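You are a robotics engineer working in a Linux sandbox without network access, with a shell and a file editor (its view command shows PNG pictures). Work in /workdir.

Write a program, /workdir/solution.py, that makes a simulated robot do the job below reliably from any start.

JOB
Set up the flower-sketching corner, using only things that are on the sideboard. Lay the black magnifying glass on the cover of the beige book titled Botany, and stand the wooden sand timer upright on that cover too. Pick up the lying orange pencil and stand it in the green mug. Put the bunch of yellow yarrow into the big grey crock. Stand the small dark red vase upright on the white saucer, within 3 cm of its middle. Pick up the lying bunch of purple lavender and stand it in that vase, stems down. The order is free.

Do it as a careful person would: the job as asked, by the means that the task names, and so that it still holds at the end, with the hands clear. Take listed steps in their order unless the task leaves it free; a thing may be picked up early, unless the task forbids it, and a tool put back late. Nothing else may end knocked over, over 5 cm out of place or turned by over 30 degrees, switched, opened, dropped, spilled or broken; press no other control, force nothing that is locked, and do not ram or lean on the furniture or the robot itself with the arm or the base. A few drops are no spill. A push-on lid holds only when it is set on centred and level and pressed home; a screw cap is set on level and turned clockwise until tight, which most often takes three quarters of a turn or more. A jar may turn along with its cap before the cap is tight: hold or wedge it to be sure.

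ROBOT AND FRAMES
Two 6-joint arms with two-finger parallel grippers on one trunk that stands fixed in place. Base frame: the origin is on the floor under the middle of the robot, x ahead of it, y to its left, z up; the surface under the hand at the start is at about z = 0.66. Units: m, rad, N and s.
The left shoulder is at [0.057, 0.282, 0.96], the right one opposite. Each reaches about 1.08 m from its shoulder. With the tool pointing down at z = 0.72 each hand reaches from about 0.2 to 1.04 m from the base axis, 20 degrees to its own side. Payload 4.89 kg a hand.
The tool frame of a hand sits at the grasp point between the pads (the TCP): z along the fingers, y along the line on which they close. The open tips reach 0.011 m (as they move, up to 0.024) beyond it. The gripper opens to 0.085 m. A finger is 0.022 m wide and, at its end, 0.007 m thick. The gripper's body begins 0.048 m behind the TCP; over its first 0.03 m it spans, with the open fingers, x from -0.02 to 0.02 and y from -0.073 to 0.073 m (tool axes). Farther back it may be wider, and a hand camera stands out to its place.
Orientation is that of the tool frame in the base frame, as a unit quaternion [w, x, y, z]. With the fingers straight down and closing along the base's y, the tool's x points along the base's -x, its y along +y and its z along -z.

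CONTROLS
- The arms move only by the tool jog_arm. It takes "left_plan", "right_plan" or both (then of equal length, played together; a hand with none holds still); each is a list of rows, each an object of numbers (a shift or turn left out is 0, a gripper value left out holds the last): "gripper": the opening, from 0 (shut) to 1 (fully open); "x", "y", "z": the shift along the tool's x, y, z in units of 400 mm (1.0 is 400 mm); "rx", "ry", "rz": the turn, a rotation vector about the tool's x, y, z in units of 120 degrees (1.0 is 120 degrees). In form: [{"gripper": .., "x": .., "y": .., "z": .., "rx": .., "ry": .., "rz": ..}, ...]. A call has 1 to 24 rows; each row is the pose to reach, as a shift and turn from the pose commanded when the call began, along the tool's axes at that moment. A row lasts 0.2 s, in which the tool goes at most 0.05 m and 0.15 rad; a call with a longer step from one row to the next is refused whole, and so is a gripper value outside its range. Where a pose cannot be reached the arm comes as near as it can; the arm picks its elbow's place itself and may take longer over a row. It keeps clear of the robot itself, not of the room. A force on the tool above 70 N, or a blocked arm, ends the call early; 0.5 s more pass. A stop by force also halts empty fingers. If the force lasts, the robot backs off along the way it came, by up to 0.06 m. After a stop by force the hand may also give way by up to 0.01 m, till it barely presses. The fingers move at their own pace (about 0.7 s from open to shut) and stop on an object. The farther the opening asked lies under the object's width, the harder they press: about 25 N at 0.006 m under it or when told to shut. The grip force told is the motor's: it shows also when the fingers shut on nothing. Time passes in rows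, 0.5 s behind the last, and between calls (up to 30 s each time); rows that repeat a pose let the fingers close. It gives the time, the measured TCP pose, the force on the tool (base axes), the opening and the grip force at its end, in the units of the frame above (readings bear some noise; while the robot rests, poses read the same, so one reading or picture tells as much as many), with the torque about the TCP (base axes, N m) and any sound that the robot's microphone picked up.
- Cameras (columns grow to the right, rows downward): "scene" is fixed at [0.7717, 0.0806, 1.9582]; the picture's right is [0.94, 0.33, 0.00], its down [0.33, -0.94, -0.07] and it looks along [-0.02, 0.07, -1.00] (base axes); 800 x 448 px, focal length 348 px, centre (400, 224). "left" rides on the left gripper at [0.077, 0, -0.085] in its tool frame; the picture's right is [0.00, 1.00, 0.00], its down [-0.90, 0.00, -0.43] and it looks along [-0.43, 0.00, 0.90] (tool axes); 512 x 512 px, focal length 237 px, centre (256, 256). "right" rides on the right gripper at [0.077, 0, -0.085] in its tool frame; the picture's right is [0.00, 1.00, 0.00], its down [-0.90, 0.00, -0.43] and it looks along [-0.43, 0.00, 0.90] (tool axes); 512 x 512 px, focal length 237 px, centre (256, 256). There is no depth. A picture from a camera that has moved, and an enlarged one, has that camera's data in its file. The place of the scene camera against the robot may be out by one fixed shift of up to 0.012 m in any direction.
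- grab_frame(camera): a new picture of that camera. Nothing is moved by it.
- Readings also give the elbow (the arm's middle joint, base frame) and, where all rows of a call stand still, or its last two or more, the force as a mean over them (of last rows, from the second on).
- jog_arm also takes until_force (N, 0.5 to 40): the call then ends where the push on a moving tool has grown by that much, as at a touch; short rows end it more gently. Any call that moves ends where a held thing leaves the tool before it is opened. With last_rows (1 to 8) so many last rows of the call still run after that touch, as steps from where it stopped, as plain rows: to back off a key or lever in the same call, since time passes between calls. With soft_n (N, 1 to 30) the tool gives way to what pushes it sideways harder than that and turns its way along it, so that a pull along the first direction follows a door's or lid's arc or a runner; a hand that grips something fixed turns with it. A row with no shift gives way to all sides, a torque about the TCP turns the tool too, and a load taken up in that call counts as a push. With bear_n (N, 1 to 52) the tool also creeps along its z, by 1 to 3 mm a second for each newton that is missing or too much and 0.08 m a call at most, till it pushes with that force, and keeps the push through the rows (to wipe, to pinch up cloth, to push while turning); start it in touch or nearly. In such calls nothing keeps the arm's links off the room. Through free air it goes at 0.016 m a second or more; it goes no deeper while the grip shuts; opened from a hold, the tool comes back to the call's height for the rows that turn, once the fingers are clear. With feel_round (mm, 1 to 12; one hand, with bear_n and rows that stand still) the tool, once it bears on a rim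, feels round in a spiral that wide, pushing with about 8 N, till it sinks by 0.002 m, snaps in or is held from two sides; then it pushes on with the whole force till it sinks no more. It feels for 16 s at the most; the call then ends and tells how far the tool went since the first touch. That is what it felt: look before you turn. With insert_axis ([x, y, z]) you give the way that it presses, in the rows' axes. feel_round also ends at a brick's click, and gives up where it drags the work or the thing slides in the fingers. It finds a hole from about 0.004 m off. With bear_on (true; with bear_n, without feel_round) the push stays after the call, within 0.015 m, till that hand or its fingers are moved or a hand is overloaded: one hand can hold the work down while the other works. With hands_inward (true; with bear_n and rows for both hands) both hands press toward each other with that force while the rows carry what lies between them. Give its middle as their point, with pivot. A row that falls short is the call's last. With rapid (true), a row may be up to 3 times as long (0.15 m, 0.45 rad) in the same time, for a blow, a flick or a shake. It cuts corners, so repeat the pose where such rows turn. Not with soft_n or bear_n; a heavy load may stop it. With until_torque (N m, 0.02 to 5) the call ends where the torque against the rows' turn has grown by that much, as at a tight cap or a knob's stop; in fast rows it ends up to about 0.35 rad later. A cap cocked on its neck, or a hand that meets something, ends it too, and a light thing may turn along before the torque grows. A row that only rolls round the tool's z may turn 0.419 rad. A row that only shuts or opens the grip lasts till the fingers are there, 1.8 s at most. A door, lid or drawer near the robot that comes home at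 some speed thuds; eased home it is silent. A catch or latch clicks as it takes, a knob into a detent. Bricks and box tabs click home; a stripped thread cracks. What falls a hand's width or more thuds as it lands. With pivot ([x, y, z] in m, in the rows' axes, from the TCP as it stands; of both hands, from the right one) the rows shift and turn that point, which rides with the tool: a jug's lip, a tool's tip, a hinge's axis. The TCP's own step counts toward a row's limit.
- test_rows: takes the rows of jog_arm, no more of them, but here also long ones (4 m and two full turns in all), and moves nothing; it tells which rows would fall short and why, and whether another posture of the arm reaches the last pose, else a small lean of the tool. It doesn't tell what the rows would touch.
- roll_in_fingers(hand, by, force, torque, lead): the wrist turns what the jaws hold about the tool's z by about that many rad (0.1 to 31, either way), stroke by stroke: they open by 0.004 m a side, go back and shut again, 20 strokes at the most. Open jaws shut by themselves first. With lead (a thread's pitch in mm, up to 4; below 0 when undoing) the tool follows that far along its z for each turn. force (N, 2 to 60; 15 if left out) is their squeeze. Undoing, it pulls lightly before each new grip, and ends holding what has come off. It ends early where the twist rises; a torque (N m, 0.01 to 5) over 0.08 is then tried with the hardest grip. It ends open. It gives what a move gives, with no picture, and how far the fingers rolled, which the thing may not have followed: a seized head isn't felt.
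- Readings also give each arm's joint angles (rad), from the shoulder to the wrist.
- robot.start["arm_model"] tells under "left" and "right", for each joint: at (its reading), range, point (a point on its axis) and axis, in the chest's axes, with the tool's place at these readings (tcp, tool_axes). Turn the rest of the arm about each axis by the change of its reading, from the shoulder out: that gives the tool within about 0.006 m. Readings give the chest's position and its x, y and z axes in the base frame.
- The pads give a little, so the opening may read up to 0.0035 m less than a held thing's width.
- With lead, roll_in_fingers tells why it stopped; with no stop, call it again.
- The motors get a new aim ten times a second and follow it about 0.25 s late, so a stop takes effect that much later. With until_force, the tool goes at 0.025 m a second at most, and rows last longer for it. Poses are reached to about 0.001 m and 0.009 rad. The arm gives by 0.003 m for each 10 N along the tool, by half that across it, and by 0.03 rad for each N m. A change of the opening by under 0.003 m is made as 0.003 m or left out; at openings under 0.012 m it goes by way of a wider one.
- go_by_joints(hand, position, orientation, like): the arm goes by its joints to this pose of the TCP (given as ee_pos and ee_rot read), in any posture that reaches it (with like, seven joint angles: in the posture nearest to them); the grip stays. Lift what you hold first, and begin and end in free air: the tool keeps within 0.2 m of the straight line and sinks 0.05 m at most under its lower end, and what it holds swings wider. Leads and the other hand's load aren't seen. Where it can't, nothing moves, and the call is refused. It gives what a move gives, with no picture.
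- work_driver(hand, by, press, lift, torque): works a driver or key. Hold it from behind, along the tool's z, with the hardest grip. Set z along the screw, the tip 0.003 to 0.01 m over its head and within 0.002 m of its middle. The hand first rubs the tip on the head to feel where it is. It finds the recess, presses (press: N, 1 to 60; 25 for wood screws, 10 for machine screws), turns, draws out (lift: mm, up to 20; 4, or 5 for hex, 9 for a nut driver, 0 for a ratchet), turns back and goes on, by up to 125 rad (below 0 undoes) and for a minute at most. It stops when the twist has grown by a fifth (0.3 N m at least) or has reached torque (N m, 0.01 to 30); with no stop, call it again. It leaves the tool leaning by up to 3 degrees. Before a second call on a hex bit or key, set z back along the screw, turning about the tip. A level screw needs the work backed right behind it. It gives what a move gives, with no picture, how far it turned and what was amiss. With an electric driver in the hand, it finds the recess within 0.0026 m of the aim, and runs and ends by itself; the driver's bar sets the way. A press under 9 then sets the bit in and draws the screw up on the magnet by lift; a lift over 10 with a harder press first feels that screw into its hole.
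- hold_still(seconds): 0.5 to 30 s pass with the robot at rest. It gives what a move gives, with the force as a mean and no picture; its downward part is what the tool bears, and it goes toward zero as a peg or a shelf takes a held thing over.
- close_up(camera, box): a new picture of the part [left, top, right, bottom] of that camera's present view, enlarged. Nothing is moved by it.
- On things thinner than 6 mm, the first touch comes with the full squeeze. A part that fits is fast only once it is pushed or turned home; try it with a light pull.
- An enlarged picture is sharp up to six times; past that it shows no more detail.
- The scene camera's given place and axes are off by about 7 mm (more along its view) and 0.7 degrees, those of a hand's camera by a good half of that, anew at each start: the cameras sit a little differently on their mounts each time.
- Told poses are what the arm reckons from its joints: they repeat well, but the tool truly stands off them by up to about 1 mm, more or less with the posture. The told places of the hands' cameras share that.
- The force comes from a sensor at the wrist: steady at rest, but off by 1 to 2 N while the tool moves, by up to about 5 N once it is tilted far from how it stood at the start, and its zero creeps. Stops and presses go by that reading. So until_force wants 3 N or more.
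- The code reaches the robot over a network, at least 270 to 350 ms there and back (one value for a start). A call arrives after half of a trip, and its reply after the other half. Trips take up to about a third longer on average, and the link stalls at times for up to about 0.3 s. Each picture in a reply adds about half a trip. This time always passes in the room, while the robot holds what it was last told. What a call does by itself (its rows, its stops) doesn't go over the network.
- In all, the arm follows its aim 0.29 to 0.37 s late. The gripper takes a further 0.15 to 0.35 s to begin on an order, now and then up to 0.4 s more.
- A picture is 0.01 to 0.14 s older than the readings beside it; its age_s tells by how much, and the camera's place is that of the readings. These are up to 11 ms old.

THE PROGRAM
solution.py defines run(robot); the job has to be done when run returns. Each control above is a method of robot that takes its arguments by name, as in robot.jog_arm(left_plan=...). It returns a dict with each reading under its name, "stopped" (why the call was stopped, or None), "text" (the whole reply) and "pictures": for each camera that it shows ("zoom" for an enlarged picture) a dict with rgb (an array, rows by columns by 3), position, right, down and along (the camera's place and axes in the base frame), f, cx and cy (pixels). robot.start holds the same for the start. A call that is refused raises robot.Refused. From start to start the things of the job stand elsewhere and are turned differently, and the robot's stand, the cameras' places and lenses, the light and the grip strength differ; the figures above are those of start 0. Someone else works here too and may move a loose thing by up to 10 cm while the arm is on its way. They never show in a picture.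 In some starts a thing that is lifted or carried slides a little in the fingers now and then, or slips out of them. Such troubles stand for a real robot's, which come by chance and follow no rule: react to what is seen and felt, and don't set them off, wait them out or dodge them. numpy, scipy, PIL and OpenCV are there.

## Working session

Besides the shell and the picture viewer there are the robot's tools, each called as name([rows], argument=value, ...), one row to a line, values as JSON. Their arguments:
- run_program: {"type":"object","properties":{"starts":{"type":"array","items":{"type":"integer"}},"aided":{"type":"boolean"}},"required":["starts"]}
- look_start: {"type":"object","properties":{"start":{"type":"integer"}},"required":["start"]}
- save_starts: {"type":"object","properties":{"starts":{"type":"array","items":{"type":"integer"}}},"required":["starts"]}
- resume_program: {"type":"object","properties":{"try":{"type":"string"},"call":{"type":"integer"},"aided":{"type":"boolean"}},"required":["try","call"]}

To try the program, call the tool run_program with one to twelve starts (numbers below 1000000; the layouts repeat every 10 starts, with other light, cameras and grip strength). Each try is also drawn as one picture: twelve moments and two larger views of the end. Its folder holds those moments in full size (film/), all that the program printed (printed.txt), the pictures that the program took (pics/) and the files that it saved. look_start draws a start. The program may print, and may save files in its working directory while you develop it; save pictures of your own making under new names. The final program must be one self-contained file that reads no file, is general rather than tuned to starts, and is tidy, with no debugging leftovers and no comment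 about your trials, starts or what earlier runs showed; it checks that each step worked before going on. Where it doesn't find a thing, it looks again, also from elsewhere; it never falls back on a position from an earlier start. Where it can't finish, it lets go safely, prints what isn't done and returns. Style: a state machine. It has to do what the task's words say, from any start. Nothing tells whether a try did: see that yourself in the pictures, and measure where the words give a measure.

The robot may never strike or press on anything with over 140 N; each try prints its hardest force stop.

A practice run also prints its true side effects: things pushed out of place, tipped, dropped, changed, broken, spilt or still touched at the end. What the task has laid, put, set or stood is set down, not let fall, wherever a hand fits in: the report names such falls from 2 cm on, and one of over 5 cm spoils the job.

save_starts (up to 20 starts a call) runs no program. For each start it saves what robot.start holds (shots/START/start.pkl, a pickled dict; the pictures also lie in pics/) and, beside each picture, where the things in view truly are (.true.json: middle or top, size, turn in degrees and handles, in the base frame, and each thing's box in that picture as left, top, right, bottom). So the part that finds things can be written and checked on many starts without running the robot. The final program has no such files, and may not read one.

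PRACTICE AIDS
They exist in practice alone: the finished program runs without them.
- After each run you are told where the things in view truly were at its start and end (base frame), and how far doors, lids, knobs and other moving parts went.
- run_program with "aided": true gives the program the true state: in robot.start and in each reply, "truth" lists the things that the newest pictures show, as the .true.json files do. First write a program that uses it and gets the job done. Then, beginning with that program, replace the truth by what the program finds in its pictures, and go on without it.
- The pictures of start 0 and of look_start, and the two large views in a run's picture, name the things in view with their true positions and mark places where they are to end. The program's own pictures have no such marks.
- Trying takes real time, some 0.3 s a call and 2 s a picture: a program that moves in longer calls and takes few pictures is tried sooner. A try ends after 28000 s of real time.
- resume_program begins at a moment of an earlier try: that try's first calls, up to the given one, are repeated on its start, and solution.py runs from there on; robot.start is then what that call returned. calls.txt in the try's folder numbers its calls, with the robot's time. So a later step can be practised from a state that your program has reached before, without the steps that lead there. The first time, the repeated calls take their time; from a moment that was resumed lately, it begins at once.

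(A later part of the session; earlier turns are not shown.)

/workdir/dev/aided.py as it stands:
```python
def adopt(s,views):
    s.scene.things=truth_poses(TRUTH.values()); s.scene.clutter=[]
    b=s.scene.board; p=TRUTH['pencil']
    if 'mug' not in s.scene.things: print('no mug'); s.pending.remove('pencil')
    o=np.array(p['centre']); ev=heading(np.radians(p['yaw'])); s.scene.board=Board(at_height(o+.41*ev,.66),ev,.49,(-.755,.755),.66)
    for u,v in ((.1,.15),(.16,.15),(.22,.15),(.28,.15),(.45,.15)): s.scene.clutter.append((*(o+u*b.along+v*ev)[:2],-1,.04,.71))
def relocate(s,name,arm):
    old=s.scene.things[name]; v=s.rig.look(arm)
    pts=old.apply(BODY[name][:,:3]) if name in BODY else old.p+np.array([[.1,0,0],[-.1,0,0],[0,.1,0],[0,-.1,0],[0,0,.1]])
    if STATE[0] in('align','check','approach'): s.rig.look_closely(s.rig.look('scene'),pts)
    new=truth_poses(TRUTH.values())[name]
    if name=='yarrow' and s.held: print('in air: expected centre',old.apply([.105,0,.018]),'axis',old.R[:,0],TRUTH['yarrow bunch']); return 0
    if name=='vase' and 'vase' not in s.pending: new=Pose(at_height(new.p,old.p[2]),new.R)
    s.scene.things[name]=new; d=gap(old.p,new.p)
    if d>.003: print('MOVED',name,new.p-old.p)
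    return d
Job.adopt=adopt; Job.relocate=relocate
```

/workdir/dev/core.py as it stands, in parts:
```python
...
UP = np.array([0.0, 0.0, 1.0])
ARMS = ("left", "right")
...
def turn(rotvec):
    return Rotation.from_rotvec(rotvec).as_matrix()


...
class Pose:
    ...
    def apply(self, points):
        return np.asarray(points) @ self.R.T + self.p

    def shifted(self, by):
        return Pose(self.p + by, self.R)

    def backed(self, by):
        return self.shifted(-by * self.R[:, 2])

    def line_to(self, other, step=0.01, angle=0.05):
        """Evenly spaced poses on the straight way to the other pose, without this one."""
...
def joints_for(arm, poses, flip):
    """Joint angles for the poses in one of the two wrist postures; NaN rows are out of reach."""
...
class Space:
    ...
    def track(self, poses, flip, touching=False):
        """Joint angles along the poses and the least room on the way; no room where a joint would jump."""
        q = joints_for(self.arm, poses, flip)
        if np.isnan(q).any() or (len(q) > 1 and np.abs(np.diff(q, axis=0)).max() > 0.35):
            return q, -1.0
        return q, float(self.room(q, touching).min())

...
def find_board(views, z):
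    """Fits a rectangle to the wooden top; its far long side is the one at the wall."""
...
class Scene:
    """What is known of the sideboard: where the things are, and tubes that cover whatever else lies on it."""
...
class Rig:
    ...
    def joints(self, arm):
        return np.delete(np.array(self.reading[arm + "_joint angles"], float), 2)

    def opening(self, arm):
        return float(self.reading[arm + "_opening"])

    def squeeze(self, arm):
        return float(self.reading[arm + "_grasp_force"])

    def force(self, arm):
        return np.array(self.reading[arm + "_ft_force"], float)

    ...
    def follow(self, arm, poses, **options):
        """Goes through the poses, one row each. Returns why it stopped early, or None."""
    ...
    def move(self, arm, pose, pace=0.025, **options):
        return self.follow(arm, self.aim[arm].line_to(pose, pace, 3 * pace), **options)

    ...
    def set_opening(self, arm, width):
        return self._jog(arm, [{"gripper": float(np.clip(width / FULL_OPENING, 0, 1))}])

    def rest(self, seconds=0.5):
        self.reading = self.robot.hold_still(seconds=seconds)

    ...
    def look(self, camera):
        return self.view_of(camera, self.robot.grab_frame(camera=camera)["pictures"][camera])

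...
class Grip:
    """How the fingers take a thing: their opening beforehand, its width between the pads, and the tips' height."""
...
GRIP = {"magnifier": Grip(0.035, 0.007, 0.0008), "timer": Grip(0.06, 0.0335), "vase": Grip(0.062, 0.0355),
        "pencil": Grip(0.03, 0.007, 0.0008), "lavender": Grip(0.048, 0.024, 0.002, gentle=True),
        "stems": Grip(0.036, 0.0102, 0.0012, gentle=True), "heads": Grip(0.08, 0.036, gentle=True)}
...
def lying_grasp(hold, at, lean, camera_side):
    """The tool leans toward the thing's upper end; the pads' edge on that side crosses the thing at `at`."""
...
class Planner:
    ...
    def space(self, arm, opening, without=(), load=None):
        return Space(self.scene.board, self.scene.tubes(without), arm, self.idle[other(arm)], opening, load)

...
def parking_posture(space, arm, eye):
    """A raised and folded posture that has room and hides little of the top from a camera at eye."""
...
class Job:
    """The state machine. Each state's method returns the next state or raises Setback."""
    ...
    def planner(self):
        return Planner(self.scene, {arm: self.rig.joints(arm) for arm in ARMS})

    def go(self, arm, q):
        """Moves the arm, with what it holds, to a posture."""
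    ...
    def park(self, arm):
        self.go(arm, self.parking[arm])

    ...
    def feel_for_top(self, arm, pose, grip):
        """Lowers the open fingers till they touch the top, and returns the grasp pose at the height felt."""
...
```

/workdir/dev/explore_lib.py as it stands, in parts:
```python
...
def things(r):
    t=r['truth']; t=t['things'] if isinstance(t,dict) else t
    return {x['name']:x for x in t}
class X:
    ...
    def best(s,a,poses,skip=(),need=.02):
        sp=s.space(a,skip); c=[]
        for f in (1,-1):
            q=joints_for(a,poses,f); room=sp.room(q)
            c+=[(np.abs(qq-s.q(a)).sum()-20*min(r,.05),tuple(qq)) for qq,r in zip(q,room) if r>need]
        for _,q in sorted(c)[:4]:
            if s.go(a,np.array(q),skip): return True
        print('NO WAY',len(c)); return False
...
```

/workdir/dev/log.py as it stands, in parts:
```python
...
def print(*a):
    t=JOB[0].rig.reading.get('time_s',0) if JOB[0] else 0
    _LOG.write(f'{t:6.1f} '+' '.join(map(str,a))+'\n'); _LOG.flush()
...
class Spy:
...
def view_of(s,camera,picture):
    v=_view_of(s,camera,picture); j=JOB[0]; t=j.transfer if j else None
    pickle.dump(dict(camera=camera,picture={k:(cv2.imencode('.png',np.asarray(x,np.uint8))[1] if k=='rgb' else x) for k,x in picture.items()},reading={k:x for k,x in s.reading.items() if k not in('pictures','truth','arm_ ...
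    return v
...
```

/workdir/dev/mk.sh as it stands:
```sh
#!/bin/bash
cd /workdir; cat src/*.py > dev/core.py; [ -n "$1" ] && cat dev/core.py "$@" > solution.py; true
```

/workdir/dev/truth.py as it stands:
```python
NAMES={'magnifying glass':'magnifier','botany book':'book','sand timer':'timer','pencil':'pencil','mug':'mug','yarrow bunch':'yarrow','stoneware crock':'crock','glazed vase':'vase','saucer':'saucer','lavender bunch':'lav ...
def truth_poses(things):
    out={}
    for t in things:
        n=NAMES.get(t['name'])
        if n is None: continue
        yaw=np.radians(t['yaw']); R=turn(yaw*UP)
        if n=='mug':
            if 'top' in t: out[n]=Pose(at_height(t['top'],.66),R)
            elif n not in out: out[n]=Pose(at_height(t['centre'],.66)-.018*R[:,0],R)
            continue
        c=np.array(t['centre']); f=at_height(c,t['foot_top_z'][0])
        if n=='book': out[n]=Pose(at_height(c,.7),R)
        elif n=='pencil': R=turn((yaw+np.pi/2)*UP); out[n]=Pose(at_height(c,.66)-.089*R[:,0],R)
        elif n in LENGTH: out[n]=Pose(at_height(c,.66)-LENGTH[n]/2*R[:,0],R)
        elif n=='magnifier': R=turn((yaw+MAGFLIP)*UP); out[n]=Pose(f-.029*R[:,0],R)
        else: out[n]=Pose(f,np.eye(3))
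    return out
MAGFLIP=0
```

View /workdir/dev/o.png

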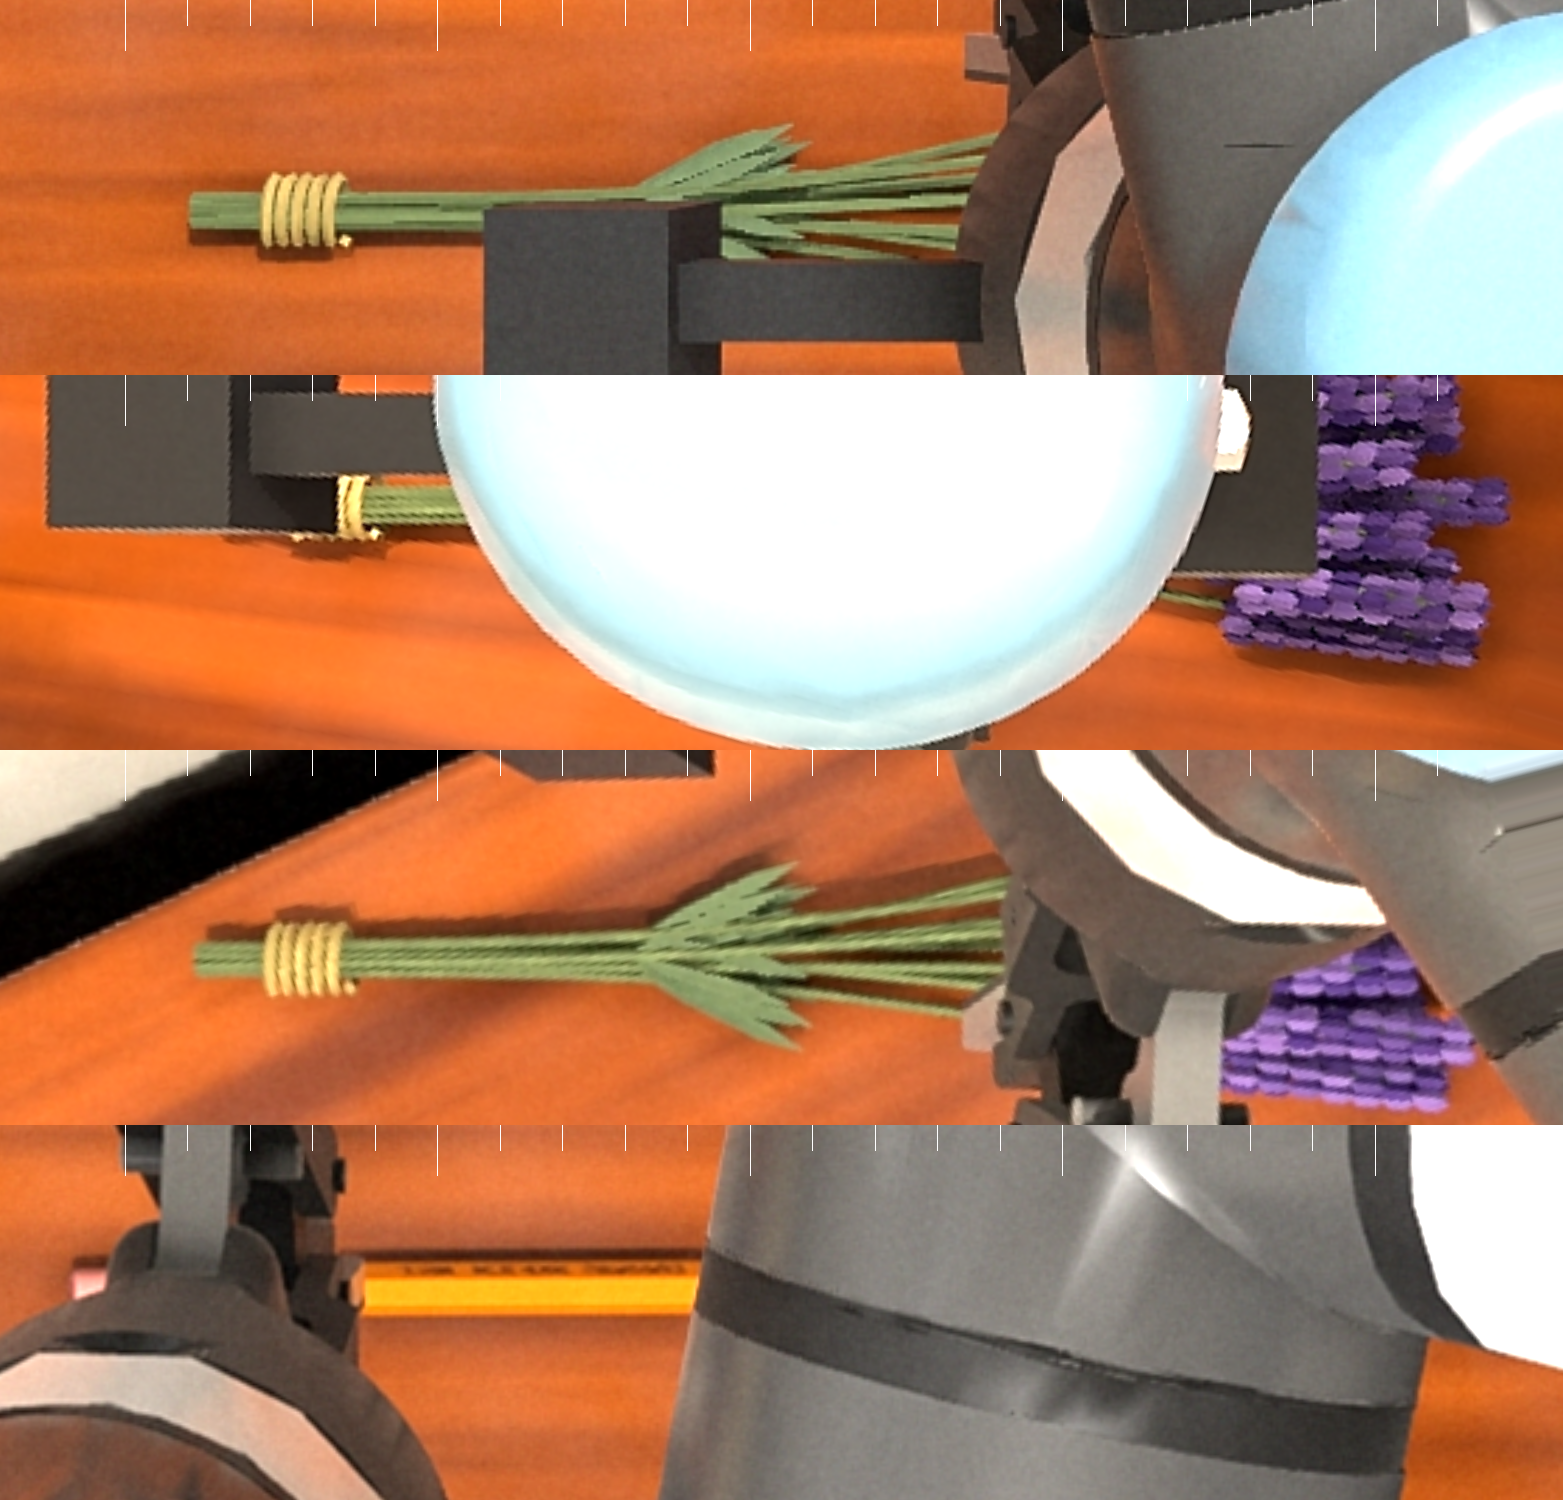

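```bash
cd /workdir && cat > dev/exp.py <<'E'
def pick(s,name,hold,at,lean,opening,width,tip,roll=0.):
    GRIP[hold]=Grip(opening,width,tip); rig=s.rig
    rig.look('scene'); s.scene.things[name]=truth_poses(TRUTH.values())[name]
    arm='left'; best=None
    for side in (1,-1):
        g=lying_grasp(hold,at,np.radians(lean),side); pose=s.scene.things[name]@g
        q=joints_for(arm,[pose.backed(.08)],1)[0]; sp=s.planner().space(arm,opening,[name])
        if sp.track(pose.line_to(pose.backed(.08)),1,True)[1]>0:
            c=np.abs(q-rig.joints(arm)).sum()
            if best is None or c<best[0]: best=(c,q,g)
    rig.set_opening(arm,opening); s.go(arm,best[1]); rig.look(arm); s.scene.things[name]=truth_poses(TRUTH.values())[name]
    pose=s.scene.things[name]@best[2]; rig.move(arm,pose.backed(.03)); pose=s.feel_for_top(arm,pose,GRIP[hold])
    if roll: pose=Pose(pose.apply([0,0,.02])+.0005*UP,pose.R)@Pose(np.zeros(3),turn([roll,0,0]))@Pose(np.array([0,0,-.02]),np.eye(3)); rig.move(arm,pose)
    return arm,pose
def st(rig,arm): return f'{rig.opening(arm)*1000:.1f}/{rig.squeeze(arm):.0f}'
def trial(s,arm,pose,label,n=7):
    rig=s.rig; log=[st(rig,arm),f'fz {rig.force(arm)[2]:.1f}']; up=pose.shifted(.025*UP); lost=rig.move(arm,up,.005)
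    for k in range(n):
        if lost or rig.opening(arm)<.003 or rig.squeeze(arm)<1: lost=True; break
        lost=rig.follow(arm,up.line_to(up.shifted(.03*UP),.01)+[up.shifted(.03*UP)]+up.shifted(.03*UP).line_to(up,.01)); rig.rest(3); log.append(st(rig,arm))
    print('RESULT',label,'LOST' if lost else 'held',*log)
    rig.move(arm,pose.shifted(.001*UP),.005); rig.set_opening(arm,.03); rig.move(arm,pose.backed(.08))
def run(robot):
    s=JOB[0]=Job(Spy(robot)); rig=s.rig
    views=[rig.view_of(c,robot.start['pictures'][c]) for c in ('scene',*ARMS)]
    s.scene=Scene(find_board(views,.66)); s.adopt(views)
    s.parking={a:parking_posture(s.planner().space(a,.085),a,views[0].pose.p) for a in ARMS}; s.park('right')
    for lean,mode,roll in [(0,'gentle',0),(20,'gentle',0),(0,'full',0),(0,'full',.07),(0,'relax',.07),(20,'relax',.07),(0,'gentle',0),(0,'relax',0)]:
        try:
            arm,pose=pick(s,'pencil','pencil',.1,lean,.024,.008,-.0004,roll); log=[]
            if mode=='gentle': rig.set_opening(arm,.0058)
            else:
                rig.set_opening(arm,0)
                for k in range(4 if roll or mode=='relax' else 0):
                    log.append(st(rig,arm))
                    if rig.opening(arm)<.0075: break
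                    rig.rest(3)
                if mode=='relax': rig.set_opening(arm,.0046)
            trial(s,arm,pose,f'pencil {lean} {mode} {roll} {log}')
        except Exception as e: print('RESULT fail',e); rig.set_opening('left',.03); rig.move('left',rig.aim['left'].shifted(.08*UP))
    for at,lean in [(.07,20),(.08,0),(.08,20),(.09,0),(.09,20),(.1,0),(.1,20)]:
        try:
            arm,pose=pick(s,'lavender','lavender',at,lean,.036,.011,.0003); log=[]
            for asked in (.0158,.0127,.0096,.0065):
                rig.set_opening(arm,asked); log.append(st(rig,arm))
                if rig.squeeze(arm)>3.5: break
            trial(s,arm,pose,f'lavender {at} {lean} {log}',3)
        except Exception as e: print('RESULT fail',e); rig.set_opening('left',.03); rig.move('left',rig.aim['left'].shifted(.08*UP))
E
bash dev/mk.sh dev/truth.py dev/log.py dev/aided.py dev/exp.py
```

```text
(no output)
```

run_program(starts=[22,24,28], aided=true)

```text
start 22: the program ran to its end; ended at 862 s after 363 calls; force stops 0; side effects: none; picture: runs/014_start22/film.png
truly, at the start (base frame, m): magnifying glass middle [0.609, -0.114, 0.664], turned 29.0 degrees; botany book middle [0.809, -0.272, 0.696], turned -36.0 degrees; sand timer middle [0.742, 0.152, 0.7], turned -59.0 degrees; pencil middle [0.312, 0.127, 0.664], turned 45.0 degrees; mug top [0.604, 0.356, 0.667], turned 152.0 degrees; yarrow bunch middle [0.471, 0.176, 0.678], turned -49.0 degrees; stoneware crock middle [0.989, -0.078, 0.779], turned 47.0 degrees; glazed vase middle [0.7, 0.021, 0.715], turned 92.0 degrees; saucer middle [0.545, -0.01, 0.669], turned -45.0 degrees; lavender bunch middle [0.582, 0.224, 0.671], turned -45.0 degrees; red vase top [0.7, 0.021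, 0.665], turned 92.0 degrees
truly, at the end (base frame, m): magnifying glass middle [0.609, -0.114, 0.664], turned 29.0 degrees; botany book middle [0.809, -0.272, 0.696], turned -36.0 degrees; sand timer middle [0.742, 0.152, 0.7], turned -59.0 degrees; pencil middle [0.326, 0.061, 0.664], turned 45.0 degrees; mug top [0.604, 0.356, 0.667], turned 152.0 degrees; yarrow bunch middle [0.471, 0.176, 0.678], turned -49.0 degrees; stoneware crock middle [0.989, -0.078, 0.779], turned 47.0 degrees; glazed vase middle [0.7, 0.021, 0.715], turned 92.0 degrees; saucer middle [0.545, -0.01, 0.669], turned -45.0 degrees; lavender bunch middle [0.584, 0.215, 0.671], turned -52.0 degrees; red vase top [0.7, 0.021, 0.665], turned 92.0 degrees; mug middle [0.588, 0.365, 0.707], turned 152.0 degrees; mint bunch middle [0.3, 0.376, 0.67], turned 127.0 degrees
truly, parts that move: middle sideboard door turns from 0 (shut) to 100 (open) degrees: 0 at the start, 0 to 0 on the way, 0 at the end

start 24: the program ran to its end; ended at 779 s after 325 calls; force stops 0; side effects: cut lavender broken; picture: runs/014_start24/film.png
truly, at the start (base frame, m): magnifying glass middle [0.525, -0.178, 0.664], turned 170.0 degrees; botany book middle [0.738, -0.272, 0.696], turned -36.0 degrees; sand timer middle [0.791, 0.07, 0.7], turned 2.0 degrees; pencil middle [0.241, 0.127, 0.664], turned 45.0 degrees; mug top [0.476, 0.414, 0.667], turned -138.0 degrees; yarrow bunch middle [0.4, 0.176, 0.678], turned -49.0 degrees; stoneware crock middle [0.867, -0.077, 0.779], turned -45.0 degrees; glazed vase middle [0.636, 0.108, 0.715], turned 106.0 degrees; saucer middle [0.541, 0.005, 0.669], turned -64.0 degrees; lavender bunch middle [0.518, 0.228, 0.671], turned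 -52.0 degrees
truly, at the end (base frame, m): magnifying glass middle [0.525, -0.178, 0.664], turned 170.0 degrees; botany book middle [0.738, -0.272, 0.696], turned -36.0 degrees; sand timer middle [0.791, 0.07, 0.7], turned 2.0 degrees; pencil middle [0.242, 0.126, 0.664], turned 45.0 degrees; yarrow bunch middle [0.4, 0.176, 0.678], turned -49.0 degrees; stoneware crock middle [0.867, -0.077, 0.779], turned -45.0 degrees; glazed vase middle [0.636, 0.108, 0.715], turned 106.0 degrees; saucer middle [0.541, 0.005, 0.669], turned -64.0 degrees; lavender bunch middle [0.519, 0.222, 0.671], turned -52.0 degrees; mug middle [0.463, 0.402, 0.707], turned -138.0 degrees; mint bunch middle [0.229, 0.376, 0.67], turned 127.0 degrees
truly, parts that move: middle sideboard door turns from 0 (shut) to 100 (open) degrees: 0 at the start, 0 to 0 on the way, 0 at the end

start 28: the program ran to its end; ended at 497 s after 213 calls; force stops 0; side effects: none; picture: runs/014_start28/film.png
truly, at the start (base frame, m): magnifying glass middle [0.691, -0.126, 0.664], turned 154.0 degrees; botany book middle [0.809, -0.272, 0.696], turned -36.0 degrees; sand timer middle [0.879, 0.053, 0.7], turned 141.0 degrees; pencil middle [0.312, 0.127, 0.664], turned 45.0 degrees; mug top [0.443, 0.47, 0.667], turned 152.0 degrees; yarrow bunch middle [0.471, 0.176, 0.678], turned -49.0 degrees; stoneware crock middle [0.938, -0.077, 0.779], turned -45.0 degrees; glazed vase middle [0.788, 0.003, 0.715], turned 177.0 degrees; saucer middle [0.561, -0.022, 0.669], turned 129.0 degrees; lavender bunch middle [0.702, 0.225, 0.671], turned -25.0 degrees
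truly, at the end (base frame, m): magnifying glass middle [0.691, -0.126, 0.664], turned 154.0 degrees; botany book middle [0.809, -0.272, 0.696], turned -36.0 degrees; sand timer middle [0.879, 0.053, 0.7], turned 141.0 degrees; pencil middle [0.311, 0.127, 0.664], turned 45.0 degrees; yarrow bunch middle [0.471, 0.176, 0.678], turned -49.0 degrees; stoneware crock middle [0.938, -0.077, 0.779], turned -45.0 degrees; glazed vase middle [0.788, 0.003, 0.715], turned 177.0 degrees; saucer middle [0.561, -0.022, 0.669], turned 129.0 degrees; lavender bunch middle [0.702, 0.225, 0.671], turned -25.0 degrees; red vase top [0.788, 0.003, 0.665], turned 177.0 degrees
truly, parts that move: middle sideboard door turns from 0 (shut) to 100 (open) degrees: 0 at the start, 0 to 0 on the way, 0 at the end
```

```bash
cd /workdir && for k in 22 24 28; do grep RESULT runs/014_start$k/log.txt | cut -c15-; grep "touch error" runs/014_start$k/log.txt | awk '{printf "%s ",$4}'; echo; done
```

```text
pencil 0 gentle 0 [] LOST 4.8/0 fz 1.0
pencil 20 gentle 0 [] held 8.4/23 fz 0.8 8.4/22 8.4/22 8.4/22 8.4/23 8.4/22 8.4/22 8.4/23
pencil 0 full 0 [] held 8.4/30 fz 1.3 8.4/29 8.4/30 8.4/30 8.4/30 8.4/30 8.4/30 8.4/30
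pencil 0 full 0.07 ['8.4/30', '8.4/30', '8.4/30', '8.4/30'] held 8.4/30 fz 0.5 8.4/30 8.4/30 8.4/30 8.4/30 8.4/30 8.4/30 8.4/30
pencil 0 relax 0.07 ['8.4/30', '8.4/30', '8.4/30', '8.4/30'] held 8.4/13 fz 0.2 8.4/13 8.4/13 8.4/13 8.4/13 8.4/13 8.4/14 8.4/13
pencil 20 relax 0.07 ['8.4/30', '8.4/30', '8.4/30', '8.4/30'] held 8.4/13 fz 0.3 8.4/13 8.4/13 8.4/13 8.4/13 8.4/13 8.4/13 8.4/12
pencil 0 gentle 0 [] held 8.4/8 fz 0.6 8.4/8 8.4/8 8.4/7 8.4/7 8.4/8 8.4/8 8.4/8
pencil 0 relax 0 ['8.4/30', '8.4/30', '8.4/30', '8.4/30'] held 8.4/13 fz 0.1 8.4/13 8.4/13 8.4/13 8.4/13 8.4/12 8.4/14 8.4/13
lavender 0.07 20 ['16.3/0', '12.4/0', '9.2/1', '7.9/14'] held 7.9/14 fz 0.7 6.0/11 6.0/11 6.0/10
lavender 0.08 0 ['16.1/0', '14.9/6'] held 14.9/6 fz 0.5 14.9/6 14.9/6 14.4/6
lavender 0.08 20 ['15.6/0', '12.7/0', '8.9/2', '7.6/17'] held 7.6/17 fz 0.0 7.2/15 7.2/15 7.2/15
lavender 0.09 0 ['20.4/15'] held 20.4/15 fz 0.7 20.4/15 20.4/16 20.4/15
lavender 0.09 20 ['18.7/9'] held 18.7/9 fz 0.7 18.7/9 18.7/9 18.4/10
lavender 0.1 0 ['21.6/24'] held 21.6/24 fz 0.9 21.6/18 21.6/18 21.6/18
lavender 0.1 20 ['21.6/18'] held 21.6/18 fz 0.1 21.6/19 21.6/18 21.6/18
0.0013 0.0014 0.0015 0.0013 0.0015 0.0013 0.0013 0.0014 0.0017 0.0017 0.0016 0.0018 0.0019 0.0018 0.0019 
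pencil 0 gentle 0 [] held 8.4/6 fz 1.2 8.4/5 8.4/6 8.4/5 8.4/5 8.4/5 8.4/6 8.4/5
fail 'NoneType' object is not subscriptable
pencil 0 full 0 [] held 8.4/37 fz 1.4 8.4/37 8.4/36 8.4/37 8.4/37 8.4/36 8.4/37 8.4/37
pencil 0 full 0.07 ['8.4/36', '8.4/36', '8.4/36', '8.4/37'] held 8.4/37 fz 0.2 8.4/36 8.4/37 8.4/37 8.4/36 8.4/37 8.4/37 8.4/37
pencil 0 relax 0.07 ['8.4/37', '8.4/37', '8.4/37', '8.4/37'] held 8.4/12 fz -0.2 8.4/13 8.4/13 8.4/13 8.4/12 8.4/12 8.4/13 8.4/12
fail 'NoneType' object is not subscriptable
pencil 0 gentle 0 [] held 8.4/8 fz 0.6 8.4/10 8.4/8 8.4/9 8.4/8 8.4/9 8.4/9 8.4/9
pencil 0 relax 0 ['8.4/37', '8.4/37', '8.4/37', '8.4/37'] held 8.4/12 fz -0.4 8.4/13 8.4/13 8.4/13 8.4/12 8.4/12 8.4/13 8.4/12
lavender 0.07 20 ['16.4/0', '12.4/0', '9.2/1', '8.8/5'] held 8.8/5 fz 0.5 8.8/5 8.8/5 8.4/6
lavender 0.08 0 ['16.4/1', '15.6/9'] held 15.6/9 fz -0.2 15.6/9 15.6/8 15.6/9
lavender 0.08 20 ['15.6/0', '14.0/3', '9.2/1', '8.0/18'] held 8.0/18 fz 0.4 7.6/17 7.6/16 7.6/16
lavender 0.09 0 ['20.8/14'] held 20.8/14 fz 0.2 20.8/14 20.8/14 20.8/14
lavender 0.09 20 ['19.6/11'] held 19.6/11 fz 0.4 19.6/10 19.6/10 19.6/10
lavender 0.1 0 ['22.8/21'] held 22.8/21 fz 0.6 22.4/20 22.4/20 22.4/21
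lavender 0.1 20 ['22.4/21'] held 22.4/21 fz 0.5 22.0/20 22.0/20 22.0/20
0.0011 0.0011 0.0012 0.001 0.0009 0.0009 0.0011 0.0013 0.0012 0.0011 0.0011 0.0013 0.0011 
pencil 0 gentle 0 [] held 8.3/24 fz -0.2 8.3/23 8.3/24 8.3/24 8.3/24 8.3/23 8.3/24 8.3/23
fail 'NoneType' object is not subscriptable
pencil 0 full 0 [] held 8.3/33 fz -0.3 8.3/33 8.3/33 8.0/33 8.0/33 8.0/33 8.0/33 8.0/32
pencil 0 full 0.07 ['8.3/33', '8.3/33', '8.3/32', '8.3/32'] held 8.3/33 fz -0.2 8.3/33 8.3/33 8.3/33 8.3/33 8.3/33 8.3/32 8.3/32
pencil 0 relax 0.07 ['8.3/33', '8.3/33', '8.3/32', '8.3/33'] held 8.3/11 fz -0.3 8.3/11 8.3/12 8.3/11 8.3/11 8.3/12 8.3/11 8.3/12
fail 'NoneType' object is not subscriptable
pencil 0 gentle 0 [] held 8.3/8 fz 0.7 8.3/7 8.3/8 8.3/7 8.3/8 8.3/8 8.3/8 8.3/8
pencil 0 relax 0 ['8.3/33', '8.3/33', '8.3/33', '8.3/33'] held 8.3/11 fz 0.1 8.3/12 8.3/11 8.3/11 8.3/11 8.3/12 8.3/11 8.3/11
fail 'NoneType' object is not subscriptable
fail 'NoneType' object is not subscriptable
fail 'NoneType' object is not subscriptable
fail 'NoneType' object is not subscriptable
fail 'NoneType' object is not subscriptable
fail 'NoneType' object is not subscriptable
fail 'NoneType' object is not subscriptable
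0.0007 0.0008 0.001 0.0011 0.001 0.001 
```

```bash
cd /workdir && ls runs; for d in runs/00[4-9]* runs/01[01]*; do f=$d/log.txt; [ -f $f ] || f=$d/printed.txt; echo "== $d $(wc -l < $f)"; done | tr '\n' ' '; echo; head -c 2500 runs/008_start12/log.txt runs/008_start12/printed.txt 2>/dev/null
```

```text
002_start2
003_start2
004_start12
004_start14
004_start16
004_start2
004_start4
004_start6
005_start12
005_start2
005_start4
006_start2
007_start2
008_start12
008_start14
008_start2
008_start4
008_start6
009_start2
010_start2
010_start3
011_start2
011_start3
011_start8
012_start4
012_start9
013_start20
013_start21
013_start22
013_start23
013_start24
013_start25
013_start26
013_start27
013_start28
013_start29
014_start22
014_start24
014_start28
== runs/004_start12 26 == runs/004_start14 26 == runs/004_start16 26 == runs/004_start2 24 == runs/004_start4 26 == runs/004_start6 26 == runs/005_start12 280 == runs/005_start2 90 == runs/005_start4 113 == runs/006_start2 77 == runs/007_start2 39 == runs/008_start12 25 == runs/008_start14 26 == runs/008_start2 26 == runs/008_start4 25 == runs/008_start6 27 == runs/009_start2 62 == runs/010_start2 8 == runs/010_start3 8 == runs/011_start2 41 == runs/011_start3 45 == runs/011_start8 48 
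==> runs/008_start12/log.txt <==
jog left p [0.3228 0.2503 1.2269] err [-0.0007 -0.0002 -0.0003] stop None t 2.5 F [-0.3, -0.2, 0.0] open 0.0851 0.1 []
route 2 0.01
jog right p [0.6014 0.2047 0.7449] err [ 0.0007 -0.0006 -0.0006] stop None t 8.7 F [-0.1, -0.3, -0.8] open 0.0451 0.1 []
  qerr [ 0.0001 -0.0002  0.0003  0.0011  0.0022 -0.0023]
jog right p [0.6014 0.205  0.685 ] err [ 0.0007 -0.0003 -0.0005] stop None t 11.1 F [0.1, 0.1, -0.3] open 0.0451 0.1 []
## lavender bunch 0.13 30:30.0/0.1/1.6 27:33.6/2.2/2.2! [0.582, 0.224, 0.671] -45.0 2
jog right p [0.6008 0.2046 0.7345] err [ 0.0001 -0.0007 -0.001 ] stop None t 16.4 F [0.1, 0.0, -1.5] open 0.0272 0.1 []
## lift 0.05 0.0272 0.1 [0.583, 0.224, 0.671] -45.0 2
jog right p [0.601  0.2046 0.7449] err [ 0.0003 -0.0007 -0.0006] stop None t 17.6 F [-0.9, -0.1, -0.1] open 0.0272 0.1 []
## lift 0.06 0.0272 0.1 [0.583, 0.224, 0.671] -45.0 2
jog right p [0.6008 0.2047 0.6872] err [ 0.0001 -0.0006 -0.0003] stop None t 19.0 F [0.0, 0.0, 0.0] open 0.0272 0.0 []
## lift 0.002 0.0272 0.0 [0.583, 0.224, 0.671] -45.0 2
jog right p [0.6011 0.2049 0.7652] err [ 0.0004 -0.0004 -0.0003] stop None t 22.2 F [-0.6, -0.2, -0.7] open 0.0473 0.0 []
route 2 0.0
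jog right p [0.4938 0.1486 0.7453] err [ 0.0008 -0.001  -0.0002] stop None t 25.9 F [-0.1, 0.1, -0.4] open 0.0851 0.1 []
  qerr [-0.0014 -0.0015  0.0059  0.0103  0.0022 -0.0066]
jog right p [0.4941 0.149  0.6854] err [ 0.0011 -0.0006 -0.0001] stop None t 28.1 F [0.0, 0.2, -0.3] open 0.0851 0.0 []
## yarrow bunch 0.14 73:73.1/0.3/1.6 70:70.3/0.0/2.0 67:67.2/0.5/1.9 64:63.6/3.5/1.9 [0.47, 0.176, 0.678] -49.0 1
jog right p [0.4936 0.1487 0.7348] err [ 0.0006 -0.0009 -0.0007] stop None t 37.0 F [0.1, 0.2, -0.6] open 0.0633 2.1 []
## lift 0.05 0.0633 2.1 [0.472, 0.176, 0.729] -51.0 10
jog right p [0.4935 0.1484 0.745 ] err [ 0.0005 -0.0012 -0.0005] stop None t 38.2 F [-0.3, 0.0, -0.7] open 0.0633 2.3 []
## lift 0.06 0.0633 2.3 [0.472, 0.176, 0.74] -51.0 10
jog right p [0.494  0.1489 0.6874] err [ 0.001  -0.0007 -0.0001] stop None t 39.6 F [0.2, -0.1, -0.3] open 0.0633 2.5 []
## lift 0.002 0.0633 2.5 [0.472, 0.177, 0.682] -51.0 10
jog right p [0.4936 0.1485 0.765 ] err [ 0.0006 -0.0011 -0.0005] stop None t 43.1 F [0.0, -0.1, -0.6] open 0.084 0.1 []

==> runs/008_start12/printed.txt <==
```

```bash
cd /workdir && grep -h "^##" runs/00[4-9]*/log.txt | grep -v "## lift" | grep -E "[0-9]+:[0-9.]+/" | sed 's/\[.*//' | cut -c1-210 | head -70; grep -h "asked" runs/011*/log.txt | grep -v ODD
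```

```text
## steps 39.5 36.5:36.5/0/1.8 33.5:33.5/0/1.9 30.5:33.3/8/1.9
## steps 39.5 37.5:36.5/0/1.8 35.5:36.5/0/1.3 33.5:33.5/0/2.0 31.5:33.3/6/1.9 29.5:33.3/11/1.5
## steps 39 36:36.5/0/1.8 33:33.3/0/1.9 30:33.3/11/1.8
## steps 39 37:36.5/0/1.8 35:36.5/0/1.3 33:33.5/0/1.8 31:33.3/6/1.9 29:33.3/14/1.7
## steps 38.5 35.5:35.2/0/1.9 32.5:33.3/2/1.9 29.5:33.3/12/1.4
## steps 38.5 36.5:38.5/0/1.2 34.5:34.5/0/2.0 32.5:34.5/0/1.3 30.5:33.3/7/1.8
## steps 38 35:35.5/0/1.9 32:33.3/4/1.9 29:33.3/13/1.4
## steps 38 36:35.2/0/1.8 34:35.2/0/1.3 32:33.3/2/1.8 30:33.3/10/1.4
## steps 37.5 34.5:34.5/0/1.8 31.5:33.3/4/1.9 28.5:33.3/16/1.6
## steps 37.5 35.5:37.2/0/1.2 33.5:33.3/0/1.9 31.5:33.3/3/2.1 29.5:33.3/13/1.6
## steps 37 34:34.5/0/2.0 31:33.3/4/1.8 28:33.3/17/1.4
## steps 37 35:34.5/0/2.0 33:34.5/0/1.2 31:33.3/5/1.8 29:33.3/14/1.4
## lavender bunch 0.13 30:30.0/0.1/1.6 27:33.6/2.2/2.2! 
## yarrow bunch 0.14 73:73.1/0.3/1.6 70:70.3/0.0/2.0 67:67.2/0.5/1.9 64:63.6/3.5/1.9 
## lavender bunch 0.05 18:18.0/0.0/1.5 15:15.1/0.1/1.9 12:11.9/0.1/1.8 9:8.6/0.9/1.8 6:6.5/14.7/1.6 
## yarrow bunch 0.02 21:20.9/0.0/1.6 18:18.0/0.1/1.8 15:14.8/0.0/1.8 12:11.9/0.1/1.9 9:9.4/27.9/1.8 
## lavender bunch 0.115 27:26.7/0.1/1.6 24:24.0/0.8/1.9 21:22.7/6.0/1.4 
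## yarrow bunch 0.05 21:21.3/0.1/1.6 18:18.0/0.0/2.0 15:15.2/0.0/1.8 12:12.7/1.2/1.9 9:12.0/9.9/1.5 
## lavender bunch 0.17 48:48.4/0.3/1.5 45:45.5/3.1/1.5 
## yarrow bunch 0.16 79:79.2/0.1/1.5 76:76.9/1.2/1.7 73:74.9/4.7/1.3 
## lavender bunch 0.085 30:30.4/0.1/1.6 27:27.6/1.4/1.9 24:23.9/1.6/1.5 
## yarrow bunch 0.1 54:54.3/0.1/1.5 51:51.7/0.1/1.9 48:49.6/2.6/1.8 
  63.4 touch error 0.0016 stopped in row 7 (right hand): the force on the tool changed by as much as was asked; the commanded pose now lies on the row's line, as far along as the tool got [0.1 0.1 0.6]
  82.6 set down -0.0 stopped in row 10 (right hand): the force on the tool changed by as much as was asked; the commanded pose now lies on the row's line, as far along as the tool got [ 0.7 -0.3  0.6] 0.0073 29.8
 120.1 set down 0.0008 stopped in row 10 (right hand): the force on the tool changed by as much as was asked; the commanded pose now lies on the row's line, as far along as the tool got [ 0.2 -0.2  0.5] 0.0335 29.9
 145.2 touch error 0.001 stopped in row 9 (right hand): the force on the tool changed by as much as was asked; the commanded pose now lies on the row's line, as far along as the tool got [ 0.4 -1.8 -0.6]
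 149.1 asked 0.0615 0.0673 17.0 None
  61.6 touch error 0.0007 stopped in row 7 (right hand): the force on the tool changed by as much as was asked; the commanded pose now lies on the row's line, as far along as the tool got [0.3 0.9 1.4]
  80.4 set down 0.0002 stopped in row 10 (right hand): the force on the tool changed by as much as was asked; the commanded pose now lies on the row's line, as far along as the tool got [ 0.1 -0.5  0.8] 0.0072 34.0
 119.5 set down 0.0004 stopped in row 10 (right hand): the force on the tool changed by as much as was asked; the commanded pose now lies on the row's line, as far along as the tool got [ 0.2 -0.2  0. ] 0.0337 33.6
 158.0 touch error -0.0004 stopped in row 13 (right hand): the force on the tool changed by as much as was asked; the commanded pose now lies on the row's line, as far along as the tool got [ 1.4 -1.2  1.7]
 161.9 asked 0.0615 0.0641 9.2 None
  62.1 touch error 0.0016 stopped in row 7 (right hand): the force on the tool changed by as much as was asked; the commanded pose now lies on the row's line, as far along as the tool got [ 0.  -0.3  1.2]
  80.1 set down 0.0021 stopped in row 9 (right hand): the force on the tool changed by as much as was asked; the commanded pose now lies on the row's line, as far along as the tool got [0.  0.3 1.7] 0.0073 40.7
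 128.1 set down 0.0004 stopped in row 10 (right hand): the force on the tool changed by as much as was asked; the commanded pose now lies on the row's line, as far along as the tool got [-0.5  0.5  0.6] 0.0333 41.0
 151.2 touch error 0.0043 stopped in row 7 (right hand): the force on the tool changed by as much as was asked; the commanded pose now lies on the row's line, as far along as the tool got [ 0.8 -0.5  1.3]
 170.4 touch error 0.0036 stopped in row 8 (right hand): the force on the tool changed by as much as was asked; the commanded pose now lies on the row's line, as far along as the tool got [ 0.9 -0.2  0.9]
 173.4 asked 0.0615 0.0644 9.0 None
```

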